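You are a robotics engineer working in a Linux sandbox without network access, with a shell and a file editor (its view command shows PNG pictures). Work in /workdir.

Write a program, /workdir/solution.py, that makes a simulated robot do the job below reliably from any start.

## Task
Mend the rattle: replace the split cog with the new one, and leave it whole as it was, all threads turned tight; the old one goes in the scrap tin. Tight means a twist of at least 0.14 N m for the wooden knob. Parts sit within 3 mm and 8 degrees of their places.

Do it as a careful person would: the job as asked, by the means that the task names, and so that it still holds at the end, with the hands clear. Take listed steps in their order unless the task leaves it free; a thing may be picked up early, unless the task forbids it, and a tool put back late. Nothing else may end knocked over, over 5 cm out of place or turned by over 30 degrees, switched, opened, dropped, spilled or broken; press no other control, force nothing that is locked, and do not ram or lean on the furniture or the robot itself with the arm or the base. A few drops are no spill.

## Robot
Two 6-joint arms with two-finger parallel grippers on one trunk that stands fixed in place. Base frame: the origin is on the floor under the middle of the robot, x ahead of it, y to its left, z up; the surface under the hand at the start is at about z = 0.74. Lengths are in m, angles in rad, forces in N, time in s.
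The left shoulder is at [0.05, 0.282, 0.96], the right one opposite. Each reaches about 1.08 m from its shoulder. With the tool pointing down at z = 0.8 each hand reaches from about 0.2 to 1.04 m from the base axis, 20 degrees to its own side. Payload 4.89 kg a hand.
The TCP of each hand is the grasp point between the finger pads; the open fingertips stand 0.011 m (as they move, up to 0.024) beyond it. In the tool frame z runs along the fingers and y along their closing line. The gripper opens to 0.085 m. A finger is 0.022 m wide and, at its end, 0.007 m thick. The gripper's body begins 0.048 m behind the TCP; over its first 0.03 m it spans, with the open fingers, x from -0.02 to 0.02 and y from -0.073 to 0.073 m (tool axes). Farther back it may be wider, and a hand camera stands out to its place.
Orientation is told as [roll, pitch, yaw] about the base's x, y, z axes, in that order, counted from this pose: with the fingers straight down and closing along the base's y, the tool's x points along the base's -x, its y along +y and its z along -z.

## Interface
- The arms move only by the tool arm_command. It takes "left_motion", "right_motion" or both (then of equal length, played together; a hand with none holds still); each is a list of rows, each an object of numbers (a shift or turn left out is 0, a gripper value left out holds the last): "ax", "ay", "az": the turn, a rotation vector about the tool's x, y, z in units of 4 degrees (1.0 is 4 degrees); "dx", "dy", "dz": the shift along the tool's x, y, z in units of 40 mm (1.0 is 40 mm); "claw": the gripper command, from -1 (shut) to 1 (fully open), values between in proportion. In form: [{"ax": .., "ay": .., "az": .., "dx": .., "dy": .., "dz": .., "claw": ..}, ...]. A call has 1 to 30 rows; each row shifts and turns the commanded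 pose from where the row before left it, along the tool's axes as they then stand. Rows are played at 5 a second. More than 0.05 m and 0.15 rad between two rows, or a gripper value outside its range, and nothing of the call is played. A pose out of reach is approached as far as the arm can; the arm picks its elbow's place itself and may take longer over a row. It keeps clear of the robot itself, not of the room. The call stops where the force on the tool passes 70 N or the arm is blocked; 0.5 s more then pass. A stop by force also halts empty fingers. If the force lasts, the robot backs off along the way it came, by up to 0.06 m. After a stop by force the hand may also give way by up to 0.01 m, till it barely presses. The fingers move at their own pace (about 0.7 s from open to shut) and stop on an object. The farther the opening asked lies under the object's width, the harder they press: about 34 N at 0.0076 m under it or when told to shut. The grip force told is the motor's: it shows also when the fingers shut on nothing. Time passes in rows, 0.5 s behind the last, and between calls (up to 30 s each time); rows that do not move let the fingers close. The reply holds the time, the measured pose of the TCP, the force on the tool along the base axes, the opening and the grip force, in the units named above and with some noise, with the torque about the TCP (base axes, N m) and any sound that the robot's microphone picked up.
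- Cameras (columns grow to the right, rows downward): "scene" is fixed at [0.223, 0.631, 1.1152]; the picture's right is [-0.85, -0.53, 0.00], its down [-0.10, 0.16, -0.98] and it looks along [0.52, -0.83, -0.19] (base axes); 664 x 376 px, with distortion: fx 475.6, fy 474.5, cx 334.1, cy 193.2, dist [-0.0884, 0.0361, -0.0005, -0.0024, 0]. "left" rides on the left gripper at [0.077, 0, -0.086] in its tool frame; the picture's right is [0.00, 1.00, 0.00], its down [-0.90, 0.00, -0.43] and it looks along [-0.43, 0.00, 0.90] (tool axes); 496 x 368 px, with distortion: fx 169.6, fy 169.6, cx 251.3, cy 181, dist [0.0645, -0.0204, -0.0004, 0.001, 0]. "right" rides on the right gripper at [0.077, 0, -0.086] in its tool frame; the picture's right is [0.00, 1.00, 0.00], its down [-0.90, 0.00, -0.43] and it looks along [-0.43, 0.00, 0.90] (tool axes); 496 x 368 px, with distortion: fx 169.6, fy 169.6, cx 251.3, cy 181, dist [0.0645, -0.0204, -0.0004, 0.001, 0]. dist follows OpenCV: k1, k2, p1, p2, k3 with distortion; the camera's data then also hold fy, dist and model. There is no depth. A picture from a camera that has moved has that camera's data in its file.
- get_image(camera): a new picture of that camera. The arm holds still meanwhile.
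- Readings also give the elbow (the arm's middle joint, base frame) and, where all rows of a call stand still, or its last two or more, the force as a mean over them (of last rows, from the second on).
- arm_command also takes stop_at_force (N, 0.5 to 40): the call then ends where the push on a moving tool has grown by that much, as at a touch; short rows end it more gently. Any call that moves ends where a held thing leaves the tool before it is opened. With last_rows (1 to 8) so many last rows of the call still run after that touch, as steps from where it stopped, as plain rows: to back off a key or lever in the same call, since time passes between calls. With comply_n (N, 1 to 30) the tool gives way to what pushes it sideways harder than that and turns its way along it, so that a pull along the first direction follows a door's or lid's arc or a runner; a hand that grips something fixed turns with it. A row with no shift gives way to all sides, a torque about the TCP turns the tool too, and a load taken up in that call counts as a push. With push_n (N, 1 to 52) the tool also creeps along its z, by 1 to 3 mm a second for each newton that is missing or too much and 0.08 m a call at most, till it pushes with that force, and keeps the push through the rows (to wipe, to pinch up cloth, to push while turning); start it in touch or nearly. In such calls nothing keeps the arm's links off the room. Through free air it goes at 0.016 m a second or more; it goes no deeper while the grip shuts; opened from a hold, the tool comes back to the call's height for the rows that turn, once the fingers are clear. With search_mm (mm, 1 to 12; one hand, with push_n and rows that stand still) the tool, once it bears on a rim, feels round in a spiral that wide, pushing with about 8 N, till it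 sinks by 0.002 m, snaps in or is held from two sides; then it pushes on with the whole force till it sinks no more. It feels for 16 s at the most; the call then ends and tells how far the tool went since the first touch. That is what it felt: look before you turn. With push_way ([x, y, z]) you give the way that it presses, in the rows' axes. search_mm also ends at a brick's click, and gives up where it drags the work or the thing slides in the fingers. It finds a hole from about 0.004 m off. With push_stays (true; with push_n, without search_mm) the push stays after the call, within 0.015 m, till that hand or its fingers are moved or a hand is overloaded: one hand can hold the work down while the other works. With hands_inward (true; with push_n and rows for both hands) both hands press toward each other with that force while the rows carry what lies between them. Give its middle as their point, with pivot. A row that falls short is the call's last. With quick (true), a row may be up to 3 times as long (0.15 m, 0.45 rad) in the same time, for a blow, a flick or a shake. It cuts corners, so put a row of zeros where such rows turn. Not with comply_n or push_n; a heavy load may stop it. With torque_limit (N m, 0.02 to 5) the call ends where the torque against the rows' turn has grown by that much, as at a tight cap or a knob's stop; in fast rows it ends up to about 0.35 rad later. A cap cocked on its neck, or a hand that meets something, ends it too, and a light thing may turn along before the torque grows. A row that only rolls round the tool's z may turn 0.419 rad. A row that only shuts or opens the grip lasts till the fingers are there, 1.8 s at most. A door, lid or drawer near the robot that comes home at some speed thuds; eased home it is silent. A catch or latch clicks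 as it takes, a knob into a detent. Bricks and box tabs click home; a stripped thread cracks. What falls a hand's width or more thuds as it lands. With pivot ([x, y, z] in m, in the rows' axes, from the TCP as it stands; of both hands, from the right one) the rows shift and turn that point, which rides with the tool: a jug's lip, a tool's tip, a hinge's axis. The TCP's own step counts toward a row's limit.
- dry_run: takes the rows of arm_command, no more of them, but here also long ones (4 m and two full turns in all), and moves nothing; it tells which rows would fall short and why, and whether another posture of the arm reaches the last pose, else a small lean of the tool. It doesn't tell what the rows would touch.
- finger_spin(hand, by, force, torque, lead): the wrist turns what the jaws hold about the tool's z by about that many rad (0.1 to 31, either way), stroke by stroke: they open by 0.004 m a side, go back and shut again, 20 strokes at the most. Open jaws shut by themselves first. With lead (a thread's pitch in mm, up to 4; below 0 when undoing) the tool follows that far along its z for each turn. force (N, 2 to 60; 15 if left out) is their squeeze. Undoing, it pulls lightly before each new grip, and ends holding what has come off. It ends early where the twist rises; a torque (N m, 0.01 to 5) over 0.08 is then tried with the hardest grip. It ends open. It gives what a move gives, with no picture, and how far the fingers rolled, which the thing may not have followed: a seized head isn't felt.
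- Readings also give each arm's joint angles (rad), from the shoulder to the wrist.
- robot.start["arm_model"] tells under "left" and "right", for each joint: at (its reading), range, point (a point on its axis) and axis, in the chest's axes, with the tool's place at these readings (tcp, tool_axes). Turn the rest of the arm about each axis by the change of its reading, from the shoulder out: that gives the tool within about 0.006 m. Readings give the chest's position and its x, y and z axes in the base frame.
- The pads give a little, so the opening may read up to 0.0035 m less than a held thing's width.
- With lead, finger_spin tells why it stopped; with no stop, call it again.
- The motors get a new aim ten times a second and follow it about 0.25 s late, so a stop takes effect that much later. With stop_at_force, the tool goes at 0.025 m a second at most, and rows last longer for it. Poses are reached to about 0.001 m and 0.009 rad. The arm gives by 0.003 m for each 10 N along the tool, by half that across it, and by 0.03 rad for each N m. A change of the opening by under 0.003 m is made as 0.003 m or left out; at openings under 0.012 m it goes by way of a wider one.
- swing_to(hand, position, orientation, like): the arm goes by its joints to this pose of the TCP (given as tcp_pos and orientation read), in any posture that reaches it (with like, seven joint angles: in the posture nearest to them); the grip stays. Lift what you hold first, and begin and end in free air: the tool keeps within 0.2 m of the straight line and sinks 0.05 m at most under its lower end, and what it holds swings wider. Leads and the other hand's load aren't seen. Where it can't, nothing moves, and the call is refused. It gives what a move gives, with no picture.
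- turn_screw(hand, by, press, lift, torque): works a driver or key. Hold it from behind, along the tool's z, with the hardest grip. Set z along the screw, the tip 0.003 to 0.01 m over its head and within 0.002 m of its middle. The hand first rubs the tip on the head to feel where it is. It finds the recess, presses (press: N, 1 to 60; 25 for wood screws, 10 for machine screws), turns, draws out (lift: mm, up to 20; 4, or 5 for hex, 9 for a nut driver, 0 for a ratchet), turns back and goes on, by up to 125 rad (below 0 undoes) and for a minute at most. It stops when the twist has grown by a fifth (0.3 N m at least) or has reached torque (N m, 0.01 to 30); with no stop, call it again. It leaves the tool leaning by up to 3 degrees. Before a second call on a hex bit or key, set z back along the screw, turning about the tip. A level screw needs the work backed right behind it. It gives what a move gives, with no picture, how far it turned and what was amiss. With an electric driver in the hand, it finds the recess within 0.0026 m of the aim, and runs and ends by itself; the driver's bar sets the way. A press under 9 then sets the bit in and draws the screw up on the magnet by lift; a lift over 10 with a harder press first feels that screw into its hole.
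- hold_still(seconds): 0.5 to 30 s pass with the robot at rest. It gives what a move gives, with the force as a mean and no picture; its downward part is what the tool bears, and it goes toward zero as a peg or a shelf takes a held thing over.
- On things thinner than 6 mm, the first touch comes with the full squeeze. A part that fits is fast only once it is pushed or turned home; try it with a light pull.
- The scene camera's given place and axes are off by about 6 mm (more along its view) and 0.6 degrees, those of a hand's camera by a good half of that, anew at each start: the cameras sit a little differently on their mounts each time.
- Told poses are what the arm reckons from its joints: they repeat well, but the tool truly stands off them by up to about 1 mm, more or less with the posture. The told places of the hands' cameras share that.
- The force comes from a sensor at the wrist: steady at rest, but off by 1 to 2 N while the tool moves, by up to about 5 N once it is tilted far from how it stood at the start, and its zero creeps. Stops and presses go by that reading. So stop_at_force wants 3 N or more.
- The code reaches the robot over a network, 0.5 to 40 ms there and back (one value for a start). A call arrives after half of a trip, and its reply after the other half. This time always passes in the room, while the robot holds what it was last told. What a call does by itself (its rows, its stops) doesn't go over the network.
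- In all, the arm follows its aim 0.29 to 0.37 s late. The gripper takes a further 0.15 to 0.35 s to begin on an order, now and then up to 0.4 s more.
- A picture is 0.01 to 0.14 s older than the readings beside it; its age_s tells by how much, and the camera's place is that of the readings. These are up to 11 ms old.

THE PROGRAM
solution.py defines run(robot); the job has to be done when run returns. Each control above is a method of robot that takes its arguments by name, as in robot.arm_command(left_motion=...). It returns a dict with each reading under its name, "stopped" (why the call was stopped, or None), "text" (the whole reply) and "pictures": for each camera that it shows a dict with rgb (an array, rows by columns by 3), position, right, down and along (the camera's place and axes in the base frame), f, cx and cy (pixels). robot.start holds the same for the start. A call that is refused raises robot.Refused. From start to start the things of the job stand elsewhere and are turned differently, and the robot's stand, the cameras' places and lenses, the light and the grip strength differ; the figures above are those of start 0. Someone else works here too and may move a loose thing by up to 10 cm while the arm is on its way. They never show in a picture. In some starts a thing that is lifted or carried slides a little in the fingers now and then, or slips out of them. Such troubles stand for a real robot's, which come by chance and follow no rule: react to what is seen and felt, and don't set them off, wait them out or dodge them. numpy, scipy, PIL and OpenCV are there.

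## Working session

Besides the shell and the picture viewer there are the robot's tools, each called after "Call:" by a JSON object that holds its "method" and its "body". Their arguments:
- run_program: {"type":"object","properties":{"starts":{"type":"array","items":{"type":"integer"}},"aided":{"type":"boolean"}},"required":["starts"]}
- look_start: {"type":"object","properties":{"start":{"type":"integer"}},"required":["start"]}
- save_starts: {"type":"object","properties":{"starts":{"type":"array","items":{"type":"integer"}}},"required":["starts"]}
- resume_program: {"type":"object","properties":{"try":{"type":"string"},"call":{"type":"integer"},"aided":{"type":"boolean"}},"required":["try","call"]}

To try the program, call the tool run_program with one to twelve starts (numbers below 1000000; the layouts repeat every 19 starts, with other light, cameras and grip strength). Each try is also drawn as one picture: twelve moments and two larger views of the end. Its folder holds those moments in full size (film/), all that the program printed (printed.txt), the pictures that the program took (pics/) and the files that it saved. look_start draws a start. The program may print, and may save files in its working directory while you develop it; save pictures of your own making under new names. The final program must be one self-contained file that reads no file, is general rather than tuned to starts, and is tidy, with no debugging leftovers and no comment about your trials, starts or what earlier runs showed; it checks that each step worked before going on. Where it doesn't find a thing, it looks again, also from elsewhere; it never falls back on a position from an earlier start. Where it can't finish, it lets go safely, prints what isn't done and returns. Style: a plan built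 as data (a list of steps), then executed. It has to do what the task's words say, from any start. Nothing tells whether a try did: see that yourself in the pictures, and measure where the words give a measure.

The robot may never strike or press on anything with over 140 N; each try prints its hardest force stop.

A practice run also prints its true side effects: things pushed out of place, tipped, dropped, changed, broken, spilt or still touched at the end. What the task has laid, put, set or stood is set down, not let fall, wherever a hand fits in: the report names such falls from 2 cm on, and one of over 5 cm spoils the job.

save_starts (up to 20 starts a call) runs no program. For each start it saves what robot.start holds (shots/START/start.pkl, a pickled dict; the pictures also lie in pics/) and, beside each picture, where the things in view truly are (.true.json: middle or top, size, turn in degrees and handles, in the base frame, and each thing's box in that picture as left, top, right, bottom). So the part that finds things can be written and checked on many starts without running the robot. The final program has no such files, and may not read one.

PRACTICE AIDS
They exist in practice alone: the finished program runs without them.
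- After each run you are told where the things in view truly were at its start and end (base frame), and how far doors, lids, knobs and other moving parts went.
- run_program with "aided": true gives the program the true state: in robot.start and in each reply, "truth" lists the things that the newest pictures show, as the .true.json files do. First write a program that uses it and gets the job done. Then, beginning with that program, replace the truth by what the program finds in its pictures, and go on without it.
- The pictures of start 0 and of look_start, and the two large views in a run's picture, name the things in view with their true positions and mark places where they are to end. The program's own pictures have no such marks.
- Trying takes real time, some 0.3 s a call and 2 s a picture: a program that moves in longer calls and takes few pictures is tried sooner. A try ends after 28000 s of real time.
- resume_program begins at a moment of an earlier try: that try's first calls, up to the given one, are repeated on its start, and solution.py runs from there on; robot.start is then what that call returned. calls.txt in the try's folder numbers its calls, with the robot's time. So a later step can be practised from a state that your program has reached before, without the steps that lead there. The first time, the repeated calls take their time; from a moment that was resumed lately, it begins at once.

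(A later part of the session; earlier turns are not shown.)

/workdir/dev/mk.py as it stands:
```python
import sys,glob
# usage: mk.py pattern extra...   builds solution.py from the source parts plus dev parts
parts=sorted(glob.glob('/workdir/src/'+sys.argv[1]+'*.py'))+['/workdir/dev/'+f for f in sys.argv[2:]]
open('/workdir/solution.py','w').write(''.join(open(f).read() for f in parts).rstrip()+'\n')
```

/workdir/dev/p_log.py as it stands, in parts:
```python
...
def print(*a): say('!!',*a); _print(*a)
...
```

```bash
cd /workdir && cat src/75_handler.py src/80_job.py src/90_plan.py
```

```text
# ---------------------------------------------------------------- taking parts up and setting them down

PLAY = 0.017     # by so much the jaws are opened wider than a part to take it
RELEASE = 0.013  # and by so much to let it go
PITCHES = 0.21 * np.arange(-3, 6)
YAWS = np.pi / 8 * np.arange(-5, 6)
GRIP_SPOTS = (0.0, -0.035, 0.035, -0.07, 0.07)  # along the cheek, from its middle


def righting_pitch(held):
    """The tool's pitch at which a part that is held so stands upright, and the nearest that the hand can take."""
    pitch = PITCHES.mean() + wrap(np.arctan2(held.R[0, 2], -held.R[2, 2]) - PITCHES.mean())
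    return pitch, np.clip(pitch, PITCHES[0], PITCHES[-1])


class Handler(Scout):
    """Moves parts, and takes up again those that get away."""

    def with_recovery(self, part, attempt):
        """Repeats the attempt till it tells that it has worked. A part that gets away has to be found again."""
        for _ in range(ATTEMPTS):
            try:
                if attempt():
                    return
            except Lost as loss:
                print(f"Lost the {part.name} ({loss}); looking for it.")
                self.bench.places.pop(part, None)
                self.hand.grip(part.width + RELEASE)
        raise Trouble(f"the {part.name} would not go where it should")

    def over_table(self, tool, opening):
        """How far the lowest point of the hand stays above the table."""
        return tool(hand_points(round(1000 * opening)))[:, 2].min() - self.bench.table

    def grasp_for(self, part, failed):
        """From where to come at the part and where to grip it, so that it can be stood upright afterwards.

        Grasps like those that have `failed` come last.
        """
        pose, ways = self.place_of(part), []
        period = part.grip_period if abs(pose.R[2, 2]) > 0.98 else np.pi
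        spots = GRIP_SPOTS if part is CHEEK else (0.0,)
        for along, way, pitch, higher in product(spots, np.arange(0.0, 6.28, period), PITCHES, (0.0, 0.003, 0.006)):
            grasp = tool_at(*pose((along, 0.0, part.size[2] / 2)), pose.yaw + way, pitch)
            grasp = grasp.backed(part.depth).raised(higher)
            if self.over_table(grasp, part.width) > 0.0003:
                wanted, possible = righting_pitch(grasp.inverse() @ pose)
                cost = 0.06 * abs(pitch) + 0.2 * abs(wanted - possible) + 2 * higher + 0.5 * abs(along)
                cost += 0.05 * sum(np.abs(grasp.R - other.R).max() < 0.3 for other in failed)
                ways.append((cost, grasp.backed(0.05), grasp))
        way = self.best_way(ways, self.hand.points(part.width + PLAY), self.bench.obstacles(but=part))
        if way is None:
            raise Trouble(f"the hand cannot get at the {part.name}")
        return way

    def tip_flat(self, cheek):
        """With the fingers astride it, tips a cheek that stands on its edge over to the side that has more room."""
        hand, obstacles = self.hand, self.bench.obstacles(but=cheek)
        pose, opening = self.bench.places.pop(cheek), cheek.size[2] + PLAY
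        yaw, height = np.arctan2(pose.R[1, 0], pose.R[0, 0]), finger_length(opening) + 0.013
        tops = [pose((along, 0.0, cheek.size[2] / 2)) + height * UP for along in GRIP_SPOTS]
        poses = [tool_at(*top, yaw + way) for top in tops for way in (0.0, np.pi)]
        way = self.best_way([(0.1 * flat_distance(astride.p, pose.p), astride.raised(0.04), astride)
                             for astride in poses], hand.points(opening), obstacles)
        if way is None:
            raise Trouble(f"the hand cannot get at the {cheek.name}")
        push = max((0.028 * pose.R[:, 2], -0.028 * pose.R[:, 2]),
                   key=lambda push: clearance(filled([cheek.solid]), [pose.shifted(1.5 * push)], obstacles[1:]))
        self.travel(way[0], opening)
        if not hand.move(way[1], step=0.004, feel=4):
            hand.move(way[1].shifted(push), step=0.004, feel=6)
        hand.move(hand.aim.raised(0.04), step=0.004)

    def close_on(self, part):
        """Brings the fingers round the part where it lies now, and shuts them."""
        hand, bench, failed = self.hand, self.bench, []
        for _ in range(2 * ATTEMPTS):
            if part is CHEEK and self.place_of(part).tilt > 1.0:
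                self.tip_flat(part)
                continue
            hover, grasp = self.grasp_for(part, failed)
            self.travel(hover, part.width + PLAY)
            before = bench.places[part]
            if bench.on_table(before) and not self.still_there(part, 0.004):
                continue
            now = bench.places.pop(part)
            turned = about_z(wrap(now.yaw - before.yaw, part.grip_period))
            grasp = Pose(now.p + turned @ (grasp.p - before.p), turned @ grasp.R)
            hand.move(grasp.backed(0.035))
            hand.move(grasp, step=0.004, feel=4)
            if np.linalg.norm(hand.pose.p - grasp.p) < 0.004:
                hand.grip(0.0)
                if abs(hand.opening - part.width) < 0.004:
                    hand.take_hold(part, now)
                    return
                hand.grip(part.width + PLAY)
            hand.move(hover, step=0.015)
            failed.append(grasp)
        raise Trouble(f"the fingers find no hold on the {part.name}")

    def lift(self):
        """Draws the held part out: off the rattle straight up, from elsewhere the way that the hand came."""
        hand, bench = self.hand, self.bench
        pose = hand.aim @ hand.held
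        rise = bench.table + SPINDLE_TIP + 0.012 - pose(hand.load.solid)[:, 2].min()
        goal = hand.aim.raised(max(rise, 0.015)) if bench.on_rattle(pose) else hand.aim.backed(0.03)
        if hand.move(goal, step=0.005, feel=20):
            hand.unload()
            raise Lost("it does not come free")

    def pick_up(self, part):
        """Takes the part up level, and the knob along its axis. What cannot be taken so is laid out anew first."""
        hand = self.hand
        if hand.load:
            return
        for _ in range(2 * ATTEMPTS):
            self.close_on(part)
            level = (hand.pose @ hand.held).level
            self.lift()
            if level and (part is not KNOB or abs(righting_pitch(hand.held)[0]) < 0.05):
                return
            self.lay_out()
        raise Trouble(f"the {part.name} cannot be stood upright")

    def check_load(self):
        """Measures how far the held part may have slid along the fingers."""
        part, view = self.hand.load, self.hand.look()
        pose, axes = view.tool @ self.hand.held, view.tool.R
        pose = best_of(view, part.outline(view, pose), pose, np.outer(np.linspace(-0.01, 0.01, 21), axes[:, 2]))[0]
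        seen, support = refine(part, [view], pose, (0.0004, 0.0004, 0.001, 0.0, 0.01, 0.01), axes=axes)
        if support > 0.3:
            self.hand.held = view.tool.inverse() @ seen

    def way_down(self, spot, pitches, rise):
        """From where to come down, and where to end, so that the held part rests on the spot; None if no way is."""
        part, held, ways = self.hand.load, self.hand.held, []
        for yaw, pitch in product(YAWS, pitches):
            tool = tool_at(0.0, 0.0, 0.0, yaw, pitch)
            goal = tool.shifted(spot - (*part.middle(tool @ held)[:2], (tool @ held)(part.solid)[:, 2].min()))
            goal = goal.raised(max(-self.over_table(goal, part.width), 0.0))
            ways.append((0.06 * abs(pitch - righting_pitch(held)[1]), goal.raised(rise), goal))
        return self.best_way(ways, self.hand.points(part.width + RELEASE), self.bench.obstacles())

    def put_down(self, goal, slack):
        """Lowers the held part till it rests, and lets go if that is within `slack` of the goal. Tells if it did."""
        hand = self.hand
        hand.move(goal.raised(0.03))
        if not hand.move(goal.raised(-0.012), step=0.0025, feel=3) or hand.pose.p[2] > goal.p[2] + slack:
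            hand.move(goal.raised(0.04), step=0.01)
            return False
        self.let_go()
        return True

    def let_go(self):
        hand, part = self.hand, self.hand.load
        self.bench.places[part] = hand.unload()
        hand.grip(part.width + RELEASE)
        hand.move(hand.aim.raised(0.05), step=0.015)

    def park(self, slack=0.008):
        """Sets the held part on a free spot of the table, as nearly upright as the hand can turn it."""
        bench, part = self.bench, self.hand.load
        tried = []
        for spot in islice(bench.free_places(part), 80):
            if all(flat_distance(spot, other) > 0.05 for other in tried):
                way = self.way_down(spot, [righting_pitch(self.hand.held)[1]], 0.05)
                if way:
                    tried.append(spot)
                    self.travel(way[0])
                    if self.put_down(way[1], slack):
                        pose = bench.places[part]
                        bench.places[part] = upright(*part.middle(pose)[:2], bench.table, pose.yaw)
                        return
        raise Trouble(f"there is no room to set the {part.name} down")

    def lay_out(self):
        """Parks a part of which it is not sure how it is held, and looks how it has come to lie."""
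        part = self.hand.load
        self.park(slack=0.02)
        pose = self.examine(part, self.bench.places.pop(part))
        if pose:
            self.bench.places[part] = pose


# ---------------------------------------------------------------- the job

LEAD = 1.25  # of the knob's thread, in mm
TIGHT = 0.2  # N m
SEAT_SEARCH = [(0.0, 0.0, 0.0)] * 2 + list(rings([(0.0015, 0.0)], 4))


class Job(Handler):
    """The steps of the repair."""

    def make_room(self):
        Hand(self.robot, "right").move(tool_at(0.35, -0.5, TABLE_HEIGHT + 0.36))

    def find_rattle(self):
        for x, y in LOOKOUTS:
            self.survey_from(x, y)
        cheek, view = self.spot(CHEEK, self.bench.table + CHEEK.seat.p[2])
        self.bench.set_rattle(knob_end_first(view, cheek) @ Pose(R=CHEEK.seat.R))

    def measure_rattle(self):
        """Measures the rattle's place and the camera's mount together, from close views and one touch."""
        bench = self.bench
        cheek = bench.places[CHEEK]
        x, y, z = cheek.p
        views = [self.look_from(tool_at(x + ahead * np.cos(yaw), y + ahead * np.sin(yaw), bench.table + height, yaw))
                 for ahead, height, yaw in ((0.05, 0.32, 0), (0.04, 0.22, -QUARTER), (0.03, 0.22, 0),
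                                            (0.04, 0.22, QUARTER))]
        above = self.feel_top(x, y, z + CHEEK.size[2], 0.021)
        if above is None:
            raise Trouble("the fingers do not feel the rattle where it was seen")
        cheek, support = calibrate(self.hand.camera, views, cheek.raised(above))
        if support < 0.6:
            raise Trouble("the rattle does not look as it should")
        bench.set_rattle(cheek)
        bench.survey += views
        leaflet = find_leaflet(bench.survey, bench.stand)
        if leaflet:
            bench.note(LEAFLET, leaflet)

    def find(self, thing):
        self.bench.note(thing, self.spot(thing, self.bench.table)[0])

    def unscrew(self, knob):
        """Ends with the knob off its thread: in the fingers, unless it got away from them."""
        hand, bench = self.hand, self.bench

        def attempt():
            place = self.place_of(knob)
            if not bench.on_spindle(place):
                return True
            grasp = tool_at(*bench.stand.p[:2], knob.middle(place)[2] + knob.depth - 0.002)
            self.travel(grasp.raised(0.04), knob.width + PLAY)
            hand.move(grasp, step=0.004, feel=4)
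            if hand.pose.p[2] > grasp.p[2] + 0.004:
                raise Lost("the fingers do not get round it")
            if not hand.spin_till("come off", -LEAD):
                raise Trouble(f"the {knob.name} does not come off")
            hand.take_hold(knob, bench.places.pop(knob).raised(hand.pose.p[2] - grasp.p[2]))
            self.lift()
            return True

        self.with_recovery(knob, attempt)

    def set_aside(self, part):
        def attempt():
            self.pick_up(part)
            self.park()
            return True

        self.with_recovery(part, attempt)

    def scrap(self, part):
        def attempt():
            if part not in self.bench.places and not self.hand.load and self.tin_is_filled():
                return True
            self.pick_up(part)
            way = self.way_down(self.place_of(TIN).p + TIN_FLOOR * UP, PITCHES[np.abs(PITCHES) < 0.7], 0.1)
            if way is None:
                raise Trouble(f"the hand cannot get at the {TIN.name}")
            self.travel(way[0])
            return self.still_there(TIN, 0.008) and self.put_down(way[1], 0.016)

        self.with_recovery(part, attempt)

    def tin_is_filled(self):
        for _ in range(ATTEMPTS):
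            poses = [tool_at(*self.place_of(TIN).p, yaw, pitch).backed(0.13) for yaw in YAWS for pitch in PITCHES[:5]]
            way = self.best_way([(0.06 * pose.R[2, 2] + 0.06, pose, pose) for pose in poses],
                                self.hand.points(FULLY_OPEN), self.bench.obstacles())
            if way:
                self.travel(way[0], FULLY_OPEN)
                if self.still_there(TIN, 0.008):
                    return shows_a_cog(self.look(), self.bench.places[TIN])
        raise Trouble(f"the camera cannot look into the {TIN.name}")

    def measure_frame(self):
        bench = self.bench
        for height in (0.22, 0.25, 0.28):
            x, y, _ = bench.frame((0.06, 0.0, 0.0))
            frame, support = frame_seen(self.look_from(tool_at(x + 0.06, y, bench.table + height)), bench.stand)
            if support > 0.4:
                bench.frame = frame
                return
        raise Trouble("the open frame does not look as it should")

    def straighten_frame(self):
        """Turns the frame back by its head if it has swung, so that its tongue will stand between two teeth."""
        hand, bench = self.hand, self.bench
        for _ in range(ATTEMPTS):
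            self.measure_frame()
            swung = wrap(bench.frame.yaw - bench.stand.yaw)
            if abs(swung) < 0.05:
                return
            grip = FRAME_HEAD @ tool_at(0.0, 0.0, 0.005, np.pi * (abs(bench.stand.yaw) > 2.0))
            self.travel((bench.frame @ grip).raised(0.04), CHEEK.width + PLAY)
            if not hand.move(bench.frame @ grip, step=0.004, feel=4):
                hand.grip(0.0)
                for angle in np.linspace(swung, 0.0, 2 + int(abs(swung) / 0.1))[1:]:
                    if hand.move(bench.stand @ Pose(R=about_z(angle)) @ grip, step=0.004, feel=15):
                        break
                hand.grip(CHEEK.width + PLAY)
            hand.move(hand.aim.raised(0.04), step=0.015)
        raise Trouble("the frame does not turn back")

    def take_back(self, part):
        """Lays the part out on the table if it has come to lie or sit anywhere else."""
        if part is KNOB:
            self.unscrew(part)
        if not self.hand.load and not self.bench.on_table(self.place_of(part)):
            self.close_on(part)
            self.lift()
        if self.hand.load:
            self.lay_out()

    def lower_onto_spindle(self, part, home):
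        """Takes the part up and brings it down to its home. Tells whether it got there; if not, it is laid out."""
        hand, bench = self.hand, self.bench
        self.pick_up(part)
        rise = bench.table + SPINDLE_TIP + 0.012 - home.p[2]
        goals = [upright(*home.p, home.yaw + way) @ hand.held.inverse()
                 for way in np.arange(0.0, 6.28, part.period or np.pi / 8)]
        way = self.best_way([(0.0, goal.raised(rise), goal) for goal in goals],
                            hand_points(round(1000 * (part.width + RELEASE))), bench.obstacles())
        if way:
            home = way[1] @ hand.held
            self.travel(way[0])
            for offset in SEAT_SEARCH:
                self.check_load()
                goal = (home @ hand.held.inverse()).shifted(offset)
                hand.move(goal.raised(rise))
                hand.move(goal.raised(-0.005), step=0.003, feel=5)
                if hand.pose.p[2] < goal.p[2] + 0.003:
                    return True
                self.lift()
        self.lay_out()
        return False

    def is_seated(self, part):
        place, seat = self.place_of(part), self.bench.seat_of(part)
        return place.level and np.linalg.norm(part.middle(place) - part.middle(seat)) < 0.003

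    def fit(self, part, prepare=None):
        bench = self.bench

        def attempt():
            if self.is_seated(part):
                return True
            self.take_back(part)
            if prepare:
                prepare(self)
            seat = bench.seat_of(part)
            if self.lower_onto_spindle(part, seat):
                self.let_go()
                del bench.places[part]
                for sureness, pose in sightings(part, self.look(), seat.p, 0.0, seat.p[2], 1):
                    if sureness > FAIRLY_SURE and flat_distance(pose.p, seat.p) < 0.005:
                        bench.places[part] = seat
            return self.is_seated(part)

        self.with_recovery(part, attempt)
        bench.places[part] = bench.seat_of(part)

    def screw_on(self, knob):
        """Starts the knob on its thread, turns it tight, and feels whether it has gone all the way down."""
        hand, bench = self.hand, self.bench
        seat = bench.seat_of(knob)

        def attempt():
            self.take_back(knob)
            if not self.lower_onto_spindle(knob, seat.at_height(bench.table + THREAD_START)):
                return False
            bench.places[knob] = hand.unload()
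            tight = hand.spin_till("torque asked for", LEAD, torque=TIGHT)
            hand.move(hand.aim.raised(0.04), step=0.015)
            above = self.feel_top(*seat.p[:2], seat.p[2] + knob.size[2], 0.014)
            if above is None:
                raise Lost("it is not on the spindle")
            bench.places[knob] = seat.raised(above)
            return tight and above < 0.001

        self.with_recovery(knob, attempt)

    def stand_back(self):
        self.travel(tool_at(0.5, 0.3, self.bench.table + 0.33), FULLY_OPEN)

    def give_up(self):
        """Sets down whatever is held and takes the hand away."""
        if self.hand.load:
            self.park(slack=0.03)
        else:
            self.hand.grip(self.hand.opening + RELEASE)
        self.stand_back()


PLAN = [
    ("move the idle hand out of the way", Job.make_room),
    ("find the rattle", Job.find_rattle),
    ("measure the rattle", Job.measure_rattle),
    ("find the scrap tin", Job.find, TIN),
    ("find the new cog", Job.find, NEW_COG),
    ("unscrew the knob", Job.unscrew, KNOB),
    ("set the knob aside", Job.set_aside, KNOB),
    ("set the collar aside", Job.set_aside, COLLAR),
    ("set the top cheek aside", Job.set_aside, CHEEK),
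    ("put the split cog in the scrap tin", Job.scrap, OLD_COG),
    ("fit the new cog", Job.fit, NEW_COG, Job.straighten_frame),
    ("fit the top cheek", Job.fit, CHEEK, Job.measure_frame),
    ("fit the collar", Job.fit, COLLAR),
    ("screw the knob on tight", Job.screw_on, KNOB),
    ("take the hand away", Job.stand_back),
]


def run(robot):
    job = Job(robot)
    for index, (title, step, *arguments) in enumerate(PLAN):
        try:
            step(job, *arguments)
        except (Trouble, robot.Refused) as trouble:
            print(f"Could not {title}: {trouble}.")
            print("Not done:", "; ".join(entry[0] for entry in PLAN[index:]))
            try:
                job.give_up()
            except (Trouble, robot.Refused) as further:
                print(f"Could not withdraw either: {further}.")
            return
    print("The rattle is mended.")
```

```bash
cd /workdir && cp solution.py dev/final_a.py && md5sum solution.py && cat dev/p_log.py && cat src/50_hand.py && python dev/mk.py '' p_log.py
```

```text
071cf65ee6535bd8e777fa4e3736bb38  solution.py


# ======== development only
import pickle, sys, traceback, time
LOG=[]; TR={}; STATE={'step':''}
NAME={KNOB:'wooden knob',COLLAR:'brass collar',CHEEK:'top cheek',NEW_COG:'cog',OLD_COG:'split cog',TIN:'scrap tin',LEAFLET:'leaflet'}
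OUT=[]
def say(*a): OUT.append(' '.join(str(x) for x in a))
def mm(v): return np.round(np.array(v)*1000,1).tolist()
def deg(a): return round(float(np.degrees(a)))
class Spy:
    def __init__(s,r): s.r=r; s.start=r.start; s.Refused=r.Refused; s.n=0; s.note(r.start)
    def note(s,rep):
        TR.update({t['name']:t for t in rep.get('truth',[]) if 'centre' in t})
        if 't' in rep: STATE['t']=rep['t']
    def __getattr__(s,name):
        f=getattr(s.r,name)
        def call(**k):
            rep=f(**k); s.note(rep); s.n+=1; STATE['n']=s.n
            if name=='get_image': STATE['pic']=rep['pictures'][k['camera']]; STATE['seen']=[t['name'] for t in rep.get('truth',[])]
            elif name=='dry_run': STATE['dry']=STATE.get('dry',0)+1
            else:
                ex=[l[:200] for l in rep['text'].split('\n') if not l.startswith(('left_','right_','chest','t:','left joints','right joints'))]
                ex=[('touch' if 'changed by as much' in l else l) for l in ex]
                if ex: say('    #%d'%s.n,name,{a:b for a,b in k.items() if 'motion' not in a and a in('stop_at_force','by')},'p',rep['left_tcp_pos'],'F',rep['left_contact_force'],'w',rep['left_opening'],ex)
            return rep
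        return call
_look=Hand.look
def look_logged(self):
    v=_look(self); j=STATE['job']
    LOG.append(dict(tag=STATE['step'],n=STATE['n'],side='left',pic=STATE['pic'],tool=(self.pose.p,self.pose.R),opening=self.opening,all=dict(TR),mount=(self.camera.mount.p,self.camera.mount.R),
        load=self.load and NAME[self.load],held=self.load and (self.held.p,self.held.R),places={NAME[t]:(p.p,p.R) for t,p in j.bench.places.items()},
        stand=j.bench.stand and (j.bench.stand.p,j.bench.stand.R),frame=j.bench.frame and (j.bench.frame.p,j.bench.frame.R),
        by='/'.join(sys._getframe(k).f_code.co_name for k in(5,4,3,2,1))))
    return v
Hand.look=look_logged
def err(thing,pose):
    t=TR.get(NAME[thing])
    return '' if t is None or pose is None else 'err %s tilt %d/%d'%(mm(thing.middle(pose)-t['centre']),deg(pose.tilt),t['tilt'])
def wrap_method(cls,name,after):
    f=getattr(cls,name)
    def g(self,*a,**k):
        j=STATE['job']; before=dict(held=j.hand.held,places=dict(j.bench.places),load=j.hand.load); r=f(self,*a,**k); after(j,r,before,*a); return r
    setattr(cls,name,g)
def a_still(j,r,b,thing,*a):
    p=j.bench.places.get(thing)
    say('   still',thing.name,r,p and ('shift',mm(p.p-b['places'][thing].p)),err(thing,p),'pic',len(LOG)-1)
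def a_load(j,r,b,*a):
    h=j.hand; say('   load',h.load.name,'slid',mm(h.held.p-b['held'].p),mm(turn_vector(h.held.R@b['held'].R.T)),err(h.load,h.pose@h.held),'pic',len(LOG)-1)
def a_spot(j,r,_,thing,*a): say('      surveyed',thing.name,[(round(s,2),np.round(p.p[:2],3).tolist()) for s,p,v in r[:1]],[round(s,2) for s,p,v in r[1:5]],'other',[round(s,2) for s,p,v in r if flat_distance(p.p,r[0][1].p)>0.03][:1])
def a_grasp(j,r,b,part,*a): g=r[1]; say('      grasp yaw',deg(g.yaw),'pitch',deg(np.arcsin(g.R[2,0])),'at',np.round(g.p,3).tolist(),'#',STATE['n'])
def a_exam(j,r,b,thing,guess): say('   examine',thing.name,'guess',np.round(thing.middle(guess),3).tolist(),'->',r and np.round(thing.middle(r),3).tolist(),err(thing,r),'pic',len(LOG)-1,'#',STATE['n'])
def a_feel(j,r,b,*a): say('   feel_top',r and mm(r))
def a_frame(j,r,b): say('   frame',round(np.degrees(j.bench.frame.yaw-j.bench.stand.yaw),2),'true',TR.get('rattle frame',{}).get('yaw'))
def a_lay(j,r,b,*a): say('   laid out')
_likeliest=likeliest
def likeliest(thing,views,*a):
    r=_likeliest(thing,views,*a); say('      likeliest',len(views),[(round(s,2),np.round(thing.middle(p),3).tolist()) for s,p in r]); return r
_sightings=sightings
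def sightings(thing,view,around,reach,*a):
    r=_sightings(thing,view,around,reach,*a)
    if reach<0.1: say('      sight',thing.name,[(round(s,2),round(1000*flat_distance(p.p,around),1)) for s,p in r])
    return r
for c,n,f in((Scout,'still_there',a_still),(Handler,'check_load',a_load),(Bench,'surveyed',a_spot),(Handler,'grasp_for',a_grasp),(Scout,'examine',a_exam),(Scout,'feel_top',a_feel),(Job,'measure_frame',a_frame),(Handler,'lay_out',a_lay)): wrap_method(c,n,f)
PLAN=[tuple(Job.measure_frame if getattr(x,'__name__','')=='measure_frame' else x for x in e) for e in PLAN]
_init=Job.__init__
def init_logged(self,robot): _init(self,robot); STATE['job']=self
Job.__init__=init_logged
def logged_step(title,step):
    def f(job,*things):
        STATE['step']=title; say('== %s  #%d t=%s cpu %d'%(title,STATE.get('n',0),STATE.get('t'),time.process_time())); step(job,*things)
        if title.startswith('measure the r'): L=job.bench.places.get(LEAFLET); say('   stand',mm(job.bench.stand.p),round(np.degrees(job.bench.stand.yaw),2),'leaflet',L and (mm(L.p),deg(L.yaw)),TR.get('leaflet',{}).get('centre'),TR.get('leaflet',{}).get('yaw'))
    return f
PLAN=[(t,logged_step(t,s),*x) for t,s,*x in PLAN]
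_print=print
def print(*a): say('!!',*a); _print(*a)
_run=run
def run(robot):
    try: _run(Spy(robot))
    except Exception: say(traceback.format_exc()); _print('CRASH',traceback.format_exc()[-600:])
    say('end',STATE.get('n'),STATE.get('t'),'cpu',round(time.process_time()),'dry',STATE.get('dry'))
    pickle.dump(LOG,open('log.pkl','wb')); open('trace.txt','w').write('\n'.join(OUT)+'\n')
# ---------------------------------------------------------------- the hands

ROW_SHIFT, ROW_TURN, ROWS_IN_A_CALL = 0.04, np.radians(4), 30
FULLY_OPEN = 0.085


def rows_through(start, poses):
    rows = []
    for before, after in zip([start, *poses], poses):
        step = before.inverse() @ after
        values = [*(step.p / ROW_SHIFT), *(turn_vector(step.R) / ROW_TURN)]
        rows.append({key: float(value) for key, value in zip(("dx", "dy", "dz", "ax", "ay", "az"), values)})
    return rows


def claw(opening):
    return {"claw": float(np.clip(2 * opening / FULLY_OPEN - 1, -1.0, 1.0))}


class Hand:
    """One arm. `pose` is where its tool is measured to be, `aim` where it was last told to be.

    `load` is the part in its fingers, and `held` the pose of that part in the tool's frame.
    """

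    def __init__(self, robot, side):
        self.robot, self.side = robot, side
        self.camera = self.load = self.held = None
        self.read(robot.start)
        self.aim = self.pose
        self.steady = False

    def read(self, reply):
        position, angles, joints, self.opening = (
            reply[f"{self.side}_{name}"] for name in ("tcp_pos", "orientation", "joint angles", "opening"))
        self.pose = Pose(position, Rotation.from_euler("xyz", angles).as_matrix() @ TOOL_DOWN)
        self.wrist = (joints[-1] - joints[0]) * (1 if self.side == "left" else -1)
        self.stopped, self.text = reply["stopped"], reply["text"]
        if "left the tool" in self.text or self.load and self.opening < self.load.width - 0.008:
            self.aim, self.load, self.held = self.pose, None, None
            raise Lost("it slipped out of the fingers")

    def way_to(self, goal, step, turn_step):
        yaw = self.wrist + wrap(yaw_and_lean(self.aim)[0] - self.wrist)
        return way_between(self.aim, goal, step, turn_step, yaw)

    def play(self, rows, **options):
        self.steady = False
        self.read(self.robot.arm_command(**{f"{self.side}_motion": rows}, **options))

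    def move(self, goal, step=0.035, opening=None, feel=None, slack=0.0):
        """Goes straight to the goal, or as near as it can within `slack`.

        With `feel` it ends at a touch of that force, and tells whether it did.
        """
        way = self.way_to(goal, step, 0.13) + ([] if feel else [goal] * 2)
        while way:
            poses, way = way[:ROWS_IN_A_CALL], way[ROWS_IN_A_CALL:]
            rows = rows_through(self.aim, poses)
            if opening is not None:
                rows[0].update(claw(opening))
            self.play(rows, **({"stop_at_force": feel} if feel else {}))
            if self.stopped:
                self.aim = self.nearest_on([self.aim, *poses])
                if feel:
                    return True
                raise Trouble(f"the {self.side} hand was stopped on its way: {self.stopped}")
            self.aim = poses[-1]
        miss = self.pose.p - goal.p
        if np.linalg.norm(miss) > 0.006:
            self.aim = self.pose
            if np.linalg.norm(miss) > slack:
                raise Trouble(f"the {self.side} hand fell {np.linalg.norm(miss):.3f} m short of its goal")
        elif not feel:
            self.aim = goal.nudged(0.4 * np.array([*miss, *turn_vector(self.pose.R @ goal.R.T)]))
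            self.steady = True
        return False

    def nearest_on(self, way):
        """Where on this way the tool has stopped."""
        along = way[-1].p - way[0].p
        share = np.clip((self.pose.p - way[0].p) @ along / max(along @ along, 1e-12), 0.0, 1.0)
        return Pose(way[0].p + share * along, turn(share * turn_vector(way[-1].R @ way[0].R.T)) @ way[0].R)

    def reaches(self, goals):
        way = self.way_to(goals[0], 0.3, 1.0)
        for start, goal in zip(goals, goals[1:]):
            way += way_between(start, goal, 0.3, 1.0)
        reply = self.robot.dry_run(**{f"{self.side}_motion": rows_through(self.aim, way)})
        return "every row is in reach" in reply["text"]

    def grip(self, opening):
        self.play([claw(opening)])

    def take_hold(self, part, pose):
        """Counts the part as held. The fingers have centred it, and turned it parallel to themselves."""
        closing = self.pose.R[:, 1]
        twist = wrap(self.pose.yaw - pose.yaw, part.grip_period) if part.period else 0.0
        pose = Pose(pose.p + closing * (closing @ (self.pose.p - pose.p)), about_z(twist) @ pose.R)
        self.load, self.held = part, self.pose.inverse() @ pose

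    def unload(self):
        """Counts the held part as held no longer, and tells its pose."""
        pose, self.load, self.held = self.pose @ self.held, None, None
        return pose

    def points(self, opening):
        """Points all over the hand and what it holds, in the tool's frame."""
        points = hand_points(round(1000 * opening))
        return np.concatenate([points, self.held(filled([self.load.solid]))]) if self.load else points

    def spin_till(self, end, lead, **options):
        """Turns what is between the jaws along its thread, either way. Tells whether that came to this end."""
        self.steady = False
        for _ in range(8):
            self.read(self.robot.finger_spin(hand=self.side, by=31.0 * np.sign(lead), lead=lead, force=30, **options))
            self.aim = self.pose
            if end in self.text:
                return True
            if "nothing" in (self.stopped or ""):
                raise Lost("it is not between the fingers")
        return False

    def look(self):
        if not self.steady:
            self.play([{}, {}])
            self.steady = True
        picture = self.robot.get_image(camera=self.side)["pictures"][self.side]
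        self.camera = self.camera or Camera(self.pose, picture)
        return View(picture, self.pose, self.opening, self.camera)
```

Call:
{"method": "run_program", "body": {"starts": [200,202], "aided": true}}

```text
start 200: the program ran to its end; ended at 662 s after 171 calls; force stops 0; side effects: none; picture: runs/030_start200/film.png
truly, at the start (base frame, m): rattle frame middle [0.65, 0.139, 0.864], turned -90.0 degrees; cog middle [0.571, -0.032, 0.753], turned 176.0 degrees; top cheek middle [0.65, 0.139, 0.884], turned -90.0 degrees; brass collar middle [0.65, 0.195, 0.893], turned -90.0 degrees; wooden knob middle [0.65, 0.195, 0.914], turned -90.0 degrees; split cog middle [0.65, 0.195, 0.864], turned -90.0 degrees; scrap tin top [0.63, -0.19, 0.744], turned -90.0 degrees; rattle handle middle [0.65, 0.195, 0.831], turned -90.0 degrees; scrap tin middle [0.63, -0.19, 0.754], turned -90.0 degrees
truly, at the end (base frame, m): rattle frame middle [0.651, 0.139, 0.864], turned -90.0 degrees; rattle tongue middle [0.651, 0.117, 0.863], turned -90.0 degrees; cog middle [0.65, 0.195, 0.864], turned 90.0 degrees; top cheek middle [0.651, 0.139, 0.884], turned -90.0 degrees; brass collar middle [0.65, 0.195, 0.893], turned -83.0 degrees; wooden knob middle [0.65, 0.195, 0.914], turned -107.0 degrees; split cog middle [0.63, -0.189, 0.757], turned 0.0 degrees; scrap tin top [0.63, -0.19, 0.744], turned -90.0 degrees; rattle handle middle [0.65, 0.195, 0.831], turned -88.0 degrees
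The rattle is mended.

start 202: the program ran to its end; ended at 677 s after 170 calls; force stops 0; side effects: none; picture: runs/030_start202/film.png
truly, at the start (base frame, m): rattle frame middle [0.65, 0.139, 0.864], turned -90.0 degrees; cog middle [0.575, 0.31, 0.753], turned -77.0 degrees; top cheek middle [0.65, 0.139, 0.884], turned -90.0 degrees; brass collar middle [0.65, 0.195, 0.893], turned -90.0 degrees; wooden knob middle [0.65, 0.195, 0.914], turned -90.0 degrees; split cog middle [0.65, 0.195, 0.864], turned -90.0 degrees; scrap tin top [0.63, -0.19, 0.744], turned -90.0 degrees; rattle handle middle [0.65, 0.195, 0.831], turned -90.0 degrees; scrap tin middle [0.63, -0.19, 0.754], turned -90.0 degrees
truly, at the end (base frame, m): rattle frame middle [0.649, 0.138, 0.864], turned -90.0 degrees; rattle tongue middle [0.649, 0.118, 0.863], turned -90.0 degrees; cog middle [0.65, 0.195, 0.864], turned 180.0 degrees; top cheek middle [0.65, 0.139, 0.884], turned -90.0 degrees; brass collar middle [0.65, 0.195, 0.893], turned -90.0 degrees; wooden knob middle [0.65, 0.195, 0.914], turned -86.0 degrees; split cog middle [0.63, -0.19, 0.757], turned 0.0 degrees; scrap tin top [0.63, -0.19, 0.744], turned -90.0 degrees; rattle handle middle [0.65, 0.195, 0.831], turned -88.0 degrees
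The rattle is mended.
```

```bash
cd /workdir && cat > solution.py <<'EOF'
import numpy as np
from PIL import Image
def run(robot):
    s=robot.start
    print(s['text'][:1500])
    r=robot.get_image(camera='left')
    Image.fromarray(r['pictures']['left']['rgb']).resize((992,736)).save('held.png')
    for t in r.get('truth',[]):
        if t['name']=='top cheek': print({k:v for k,v in t.items() if k in('centre','yaw','tilt')})
EOF
```

```text
(no output)
```

Call:
{"method": "resume_program", "body": {"try": "029_start202", "call": 202, "aided": true}}

```text
start 202: the program ran to its end; ended at 556 s after 1 calls; force stops 0; side effects: none; picture: runs/031_start202/film.png
truly, at the start (base frame, m): rattle frame middle [0.65, 0.139, 0.864], turned -90.0 degrees; cog middle [0.575, 0.31, 0.753], turned -77.0 degrees; top cheek middle [0.65, 0.139, 0.884], turned -90.0 degrees; brass collar middle [0.65, 0.195, 0.893], turned -90.0 degrees; wooden knob middle [0.65, 0.195, 0.914], turned -90.0 degrees; split cog middle [0.65, 0.195, 0.864], turned -90.0 degrees; scrap tin top [0.63, -0.19, 0.744], turned -90.0 degrees; rattle handle middle [0.65, 0.195, 0.831], turned -90.0 degrees; scrap tin middle [0.63, -0.19, 0.754], turned -90.0 degrees
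truly, at the end (base frame, m): rattle frame middle [0.65, 0.139, 0.864], turned -90.0 degrees; rattle tongue middle [0.65, 0.118, 0.863], turned -90.0 degrees; cog middle [0.65, 0.195, 0.864], turned 0.0 degrees; top cheek middle [0.603, 0.594, 0.745], turned 173.0 degrees; brass collar middle [0.681, 0.305, 0.745], turned -68.0 degrees; wooden knob middle [0.621, 0.405, 0.753], turned -91.0 degrees; split cog middle [0.629, -0.19, 0.757], turned -180.0 degrees; scrap tin top [0.63, -0.19, 0.744], turned -90.0 degrees; rattle handle middle [0.65, 0.195, 0.831], turned -88.0 degrees
t: 555.8
left_tcp_pos: [0.5998, 0.5635, 0.951]
left_orientation: [-0.002, 0.0, 0.005]
left_contact_force: [-0.9, -0.5, 0.0]
left_moment: [0.05, -0.12, 0.0]
left_opening: 0.0
left_gripper_force: 10.1
left_joint angles: [-0.503, 0.225, 0.0, 1.826, 2.049, 1.569, -0.497]
left_elbow: [0.146, 0.459, 1.3739]
right_tcp_pos: [0.3502, -0.4995, 1.0991]
right_orientation: [0.0, 0.0, 0.0]
right_contact_force: [0.0, -0.4, 0.5]
right_moment: [0.07, 0.0, 0.0]
right_opening: 0.0853
right_gripper_force: 0.0
right_joint angles: [-0.73, -0.55, 0.0, 2.072, 1.522, 1.571, -0.73]
right_elbow: [-0.101, -0.267, 1.3221]
left joints allow a turn about the tool's z of: [2.443, -3.491]
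chest position: [-0.0, 0.0001, 0.9601]
chest axes: [[1.0, 0.0, -0.0001], [0.0, 1.0, -0.0001], [0.0001, 0.0001, 1.0]]
stopped in row 5 (left hand): the held thing left the tool; the commanded pose is now the measured one
{'centre': [0.603, 0.594, 0.745], 'yaw': 173.0, 'tilt': 0}
```

Call:
{"method": "resume_program", "body": {"try": "029_start202", "call": 203, "aided": true}}

```text
start 202: the program ran to its end; ended at 557 s after 1 calls; force stops 0; side effects: none; picture: runs/032_start202/film.png
truly, at the start (base frame, m): rattle frame middle [0.65, 0.139, 0.864], turned -90.0 degrees; cog middle [0.575, 0.31, 0.753], turned -77.0 degrees; top cheek middle [0.65, 0.139, 0.884], turned -90.0 degrees; brass collar middle [0.65, 0.195, 0.893], turned -90.0 degrees; wooden knob middle [0.65, 0.195, 0.914], turned -90.0 degrees; split cog middle [0.65, 0.195, 0.864], turned -90.0 degrees; scrap tin top [0.63, -0.19, 0.744], turned -90.0 degrees; rattle handle middle [0.65, 0.195, 0.831], turned -90.0 degrees; scrap tin middle [0.63, -0.19, 0.754], turned -90.0 degrees
truly, at the end (base frame, m): rattle frame middle [0.65, 0.139, 0.864], turned -90.0 degrees; rattle tongue middle [0.65, 0.118, 0.863], turned -90.0 degrees; cog middle [0.65, 0.195, 0.864], turned 0.0 degrees; top cheek middle [0.603, 0.594, 0.745], turned 173.0 degrees; brass collar middle [0.681, 0.305, 0.745], turned -68.0 degrees; wooden knob middle [0.621, 0.405, 0.753], turned -91.0 degrees; split cog middle [0.629, -0.19, 0.757], turned -180.0 degrees; scrap tin top [0.63, -0.19, 0.744], turned -90.0 degrees; rattle handle middle [0.65, 0.195, 0.831], turned -88.0 degrees
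t: 557.5
left_tcp_pos: [0.5997, 0.5635, 0.9515]
left_orientation: [-0.003, 0.002, 0.005]
left_contact_force: [-1.0, -0.3, -0.1]
left_mean force: [-0.94, -0.42, 0.15]
left_moment: [0.02, -0.14, 0.01]
left_opening: 0.0615
left_gripper_force: 0.1
left_joint angles: [-0.503, 0.225, 0.0, 1.824, 2.047, 1.569, -0.497]
left_elbow: [0.1459, 0.46, 1.3738]
right_tcp_pos: [0.3503, -0.4995, 1.0992]
right_orientation: [0.0, 0.0, 0.0]
right_contact_force: [0.3, -0.7, 0.4]
right_mean force: [0.02, -0.57, 0.49]
right_moment: [0.1, 0.04, 0.0]
right_opening: 0.0853
right_gripper_force: 0.1
right_joint angles: [-0.73, -0.55, 0.0, 2.072, 1.522, 1.571, -0.73]
right_elbow: [-0.1008, -0.2669, 1.322]
left joints allow a turn about the tool's z of: [2.443, -3.491]
chest position: [-0.0001, 0.0, 0.9601]
chest axes: [[1.0, 0.0, 0.0], [0.0, 1.0, 0.0], [0.0, 0.0, 1.0]]
{'centre': [0.603, 0.594, 0.745], 'yaw': 173.0, 'tilt': 0}
```

```bash
cd /workdir && cp dev/final_a.py solution.py && md5sum solution.py && ls -d runs/03[1-9]*
```

```text
071cf65ee6535bd8e777fa4e3736bb38  solution.py
runs/031_start202
runs/032_start202
```

```bash
cd /workdir && md5sum solution.py dev/final_a.py && cat > dev/probe_hold.py <<'EOF'
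import numpy as np
from PIL import Image
def run(robot):
    s=robot.start
    print({k:s[k] for k in ('left_tcp_pos','left_orientation','left_opening','left_gripper_force')})
    r=robot.get_image(camera='left')
    Image.fromarray(r['pictures']['left']['rgb']).resize((992,736)).save('held.png')
    for t in r.get('truth',[]):
        if t['name']=='top cheek': print({k:v for k,v in t.items() if k in('centre','yaw','tilt')})
EOF
cp dev/probe_hold.py solution.py
```

```text
071cf65ee6535bd8e777fa4e3736bb38  solution.py
071cf65ee6535bd8e777fa4e3736bb38  dev/final_a.py
```

Call:
{"method": "resume_program", "body": {"try": "029_start202", "call": 200, "aided": true}}

```text
start 202: the program ran to its end; ended at 553 s after 1 calls; force stops 0; side effects: rattle cheek is still touched; picture: runs/033_start202/film.png
truly, at the start (base frame, m): rattle frame middle [0.65, 0.139, 0.864], turned -90.0 degrees; cog middle [0.575, 0.31, 0.753], turned -77.0 degrees; top cheek middle [0.65, 0.139, 0.884], turned -90.0 degrees; brass collar middle [0.65, 0.195, 0.893], turned -90.0 degrees; wooden knob middle [0.65, 0.195, 0.914], turned -90.0 degrees; split cog middle [0.65, 0.195, 0.864], turned -90.0 degrees; scrap tin top [0.63, -0.19, 0.744], turned -90.0 degrees; rattle handle middle [0.65, 0.195, 0.831], turned -90.0 degrees; scrap tin middle [0.63, -0.19, 0.754], turned -90.0 degrees
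truly, at the end (base frame, m): rattle frame middle [0.65, 0.139, 0.864], turned -90.0 degrees; rattle tongue middle [0.65, 0.118, 0.863], turned -90.0 degrees; cog middle [0.65, 0.195, 0.864], turned 0.0 degrees; top cheek middle [0.599, 0.564, 0.776], turned -180.0 degrees; brass collar middle [0.681, 0.305, 0.745], turned -68.0 degrees; wooden knob middle [0.621, 0.405, 0.753], turned -91.0 degrees; split cog middle [0.629, -0.19, 0.757], turned -180.0 degrees; scrap tin top [0.63, -0.19, 0.744], turned -90.0 degrees; rattle handle middle [0.65, 0.195, 0.831], turned -88.0 degrees
{'left_tcp_pos': [0.5998, 0.5636, 0.7934], 'left_orientation': [-0.005, -0.002, 0.005], 'left_opening': 0.048, 'left_gripper_force': 29.8}
{'centre': [0.599, 0.564, 0.776], 'yaw': -180.0, 'tilt': 0}
```

```bash
cd /workdir && cp dev/final_a.py solution.py && md5sum solution.py && ls -d runs/03[1-9]*
```

```text
071cf65ee6535bd8e777fa4e3736bb38  solution.py
runs/031_start202
runs/032_start202
runs/033_start202
```

View /workdir/runs/033_start202/held.png

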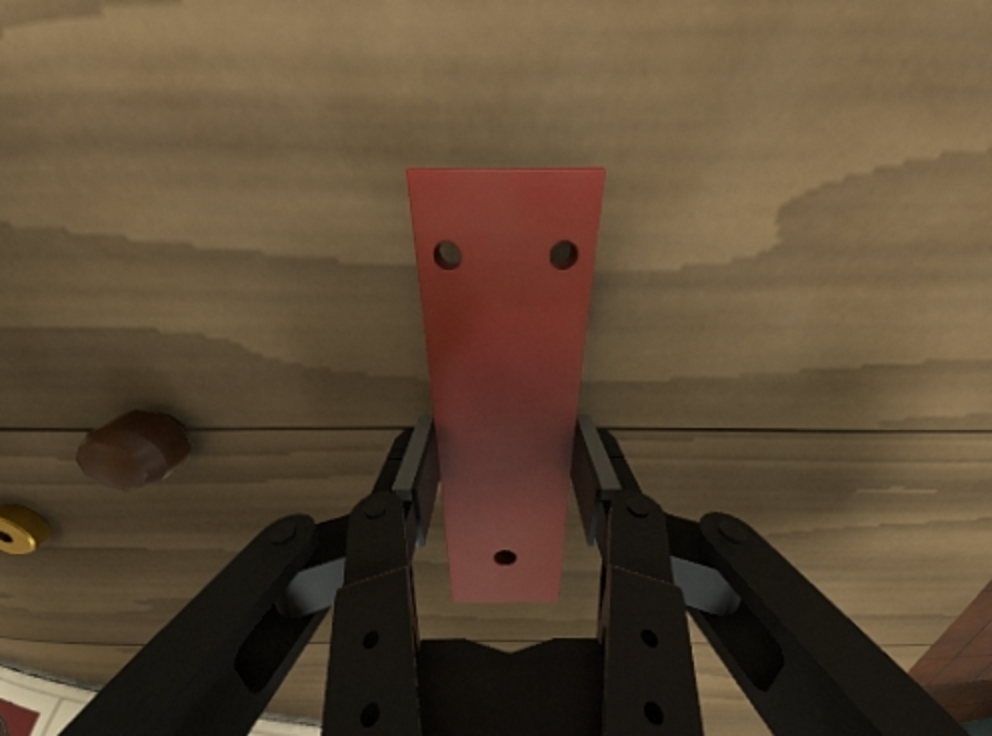

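```bash
cd /workdir && cat src/40_things.py | sed -n 1,140p; grep -n "ATTEMPTS *=" -r src
```

```text
# ---------------------------------------------------------------- the things of the job

# Weights of log red, green and blue by which a material stands out from what lies round it.
REDDER, YELLOWER, GREYER = (1.0, -1.0, 0.0), (0.5, 0.8, -1.3), (-1.2, 0.0, 1.2)
LIGHTER, DARKER = (0.4, 0.3, 0.0), (-0.35, -0.35, 0.0)
PAINT, BOXWOOD, BRASS = (REDDER, LIGHTER), (YELLOWER, LIGHTER), (YELLOWER, LIGHTER)
GREY, PAPER, HOLE = (GREYER, DARKER), (GREYER, LIGHTER), (LIGHTER, LIGHTER)
WALNUT = ((1.5, -2.2, 0.7), (-0.27, -0.27, 0.0))  # mostly by its tint, which holds in glare and shadow


@dataclass(frozen=True, eq=False)
class Thing:
    """Something on the table. Its own frame has its origin in the middle of its foot."""
    name: str
    material: str
    size: tuple                 # along its own x, y and z
    period: float               # the least turn after which it looks the same; 0 if it is round
    contrast: tuple             # of its outline
    edges: Edges                # on its upper face
    body: np.ndarray = None     # its hull, if it is a turned piece
    seat: Pose = None           # its place in the rattle, from the spindle at the table's height
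    width: float = 0.0          # between the pads
    depth: float = 0.0          # of its middle beyond the TCP
    grip_period: float = np.pi  # between the ways that the fingers can close on it

    def outline(self, view, pose):
        if self.period:
            return self.edges
        outline = silhouette(self.body, view, pose, 40, self.contrast)
        return outline + self.edges if self.edges else outline

    def middle(self, pose):
        return pose((0.0, 0.0, self.size[2] / 2))

    def leaning(self, pose, tilt, toward):
        """The pose with the same middle whose axis is tilted so far, and toward that bearing."""
        R = about_z(toward) @ about_y(tilt)
        return Pose(self.middle(pose) - R[:, 2] * self.size[2] / 2, R)

    @property
    def solid(self):
        x, y, z = self.size
        return block(-x / 2, x / 2, -y / 2, y / 2, 0.0, z) if self.body is None else self.body


COG_HEIGHT, SQUARE = 0.026, 0.0046


def cog_edges(contrast):
    tooth = [(0.0181, 6.7), (0.0261, 17.55), (0.0261, 27.45), (0.0181, 38.3)]
    corners = [about_z(np.radians(45 * k + angle))[:2, 0] * radius for k in range(8) for radius, angle in tooth]
    hole = rectangle(-SQUARE, SQUARE, -SQUARE, SQUARE)[::-1]
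    return along_path(corners, COG_HEIGHT, 0.0028, contrast) + along_path(hole, COG_HEIGHT, 0.0022, HOLE, 2.0)


def cheek_edges():
    edges = along_path(rectangle(-0.086, 0.086, -0.024, 0.024), 0.011, 0.004, PAINT)
    for x, y, radius in ((0.066, 0.0156, 0.0037), (0.066, -0.0156, 0.0037), (-0.056, 0.0, 0.0043)):
        edges += around_circle(x, y, 0.011, radius, 10, HOLE, hole=True)
    return edges


LEAFLET_FACE = Pose((0.0, -0.0955, 0.004), turn((np.radians(60), 0.0, 0.0)))


def leaflet_edges():
    face = along_path(rectangle(-0.21, 0.21, 0.0, 0.3), 0.0, 0.012, PAPER)
    return Edges(LEAFLET_FACE(face.points), face.steps @ LEAFLET_FACE.R.T, PAPER)


KNOB = Thing("wooden knob", "walnut", (0.031, 0.031, 0.027), 0.0, WALNUT, None,
             rings([(0.0105, 0.0), (0.0152, 0.007), (0.0154, 0.014), (0.0144, 0.02), (0.0129, 0.0245),
                    (0.004, 0.027)], 40),
             Pose((0.0, 0.0, 0.161)), 0.032, 0.011, np.pi / 8)
COLLAR = Thing("brass collar", "brass", (0.028, 0.028, 0.01), 0.0, BRASS,
               around_circle(0.0, 0.0, 0.01, 0.0041, 14, HOLE, hole=True),
               rings([(0.0132, 0.0), (0.014, 0.001), (0.014, 0.009), (0.0132, 0.01)], 40),
               Pose((0.0, 0.0, 0.1484)), 0.028, 0.02, np.pi / 8)
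CHEEK = Thing("top cheek", "paint", (0.172, 0.048, 0.011), 2 * np.pi, PAINT, cheek_edges(), None,
              Pose((0.056, 0.0, 0.1384), about_y(-0.017)), 0.048, 0.017)
NEW_COG = Thing("new cog", "boxwood", (0.05, 0.05, COG_HEIGHT), QUARTER, BOXWOOD, cog_edges(BOXWOOD),
                rings([(0.0255, 0.0), (0.0255, COG_HEIGHT)], 40), Pose((0.0, 0.0, 0.111)), 0.0496, 0.012, np.pi / 4)
OLD_COG = replace(NEW_COG, name="split cog", material="grey", contrast=GREY, edges=cog_edges(GREY))
TIN = Thing("scrap tin", "grey", (0.13, 0.1, 0.028), np.pi, PAPER,
            along_path(rectangle(-0.065, 0.065, -0.05, 0.05), 0.028, 0.006, PAPER))
LEAFLET = Thing("leaflet", "paper", (0.42, 0.193, 0.265), 2 * np.pi, PAPER, leaflet_edges())

# The rattle, from its spindle at the table's height, with x along its frame.
SPINDLE_TIP = 0.173
THREAD_START = 0.168
OPEN_FRAME = (along_path(rectangle(0.102, 0.142, -0.024, 0.024), 0.139, 0.004, PAINT)
              + along_path([(0.1, 0.024), (-0.03, 0.024), (-0.03, -0.024), (0.1, -0.024)], 0.111, 0.005, PAINT,
                           closed=False))
FRAME_HEAD = Pose((0.122, 0.0, 0.139))
STAND_BOXES = [(-0.034, 0.165, -0.041, 0.041, 0.0, 0.011), (-0.034, 0.034, -0.041, 0.041, 0.0, 0.041),
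               (-0.017, 0.136, -0.017, 0.017, 0.0, 0.1), (-0.004, 0.004, -0.004, 0.004, 0.1, SPINDLE_TIP)]
FRAME_BOXES = [(-0.03, 0.142, -0.024, 0.024, 0.1, 0.111), (0.102, 0.142, -0.024, 0.024, 0.1, 0.139),
               (0.021, 0.102, -0.002, 0.002, 0.111, 0.136), (0.118, 0.126, -0.02, 0.02, 0.139, 0.148)]
TIN_FLOOR = 0.004
TIN_BOXES = [(-0.065, 0.065, -0.05, -0.046, 0.0, 0.028), (-0.065, 0.065, 0.046, 0.05, 0.0, 0.028),
             (-0.065, -0.061, -0.05, 0.05, 0.0, 0.028), (0.061, 0.065, -0.05, 0.05, 0.0, 0.028)]


def obstacles_of(thing, pose):
    if thing is LEAFLET:
        return [Obstacle(pose @ LEAFLET_FACE, -0.212, 0.212, -0.003, 0.303, -0.1, 0.003)]
    if thing is TIN:
        return [Obstacle(pose, *box) for box in TIN_BOXES]
    x, y, z = thing.size
    return [Obstacle(pose, -x / 2, x / 2, -y / 2, y / 2, 0.0, z)]


src/70_scout.py:3:ATTEMPTS = 6
```

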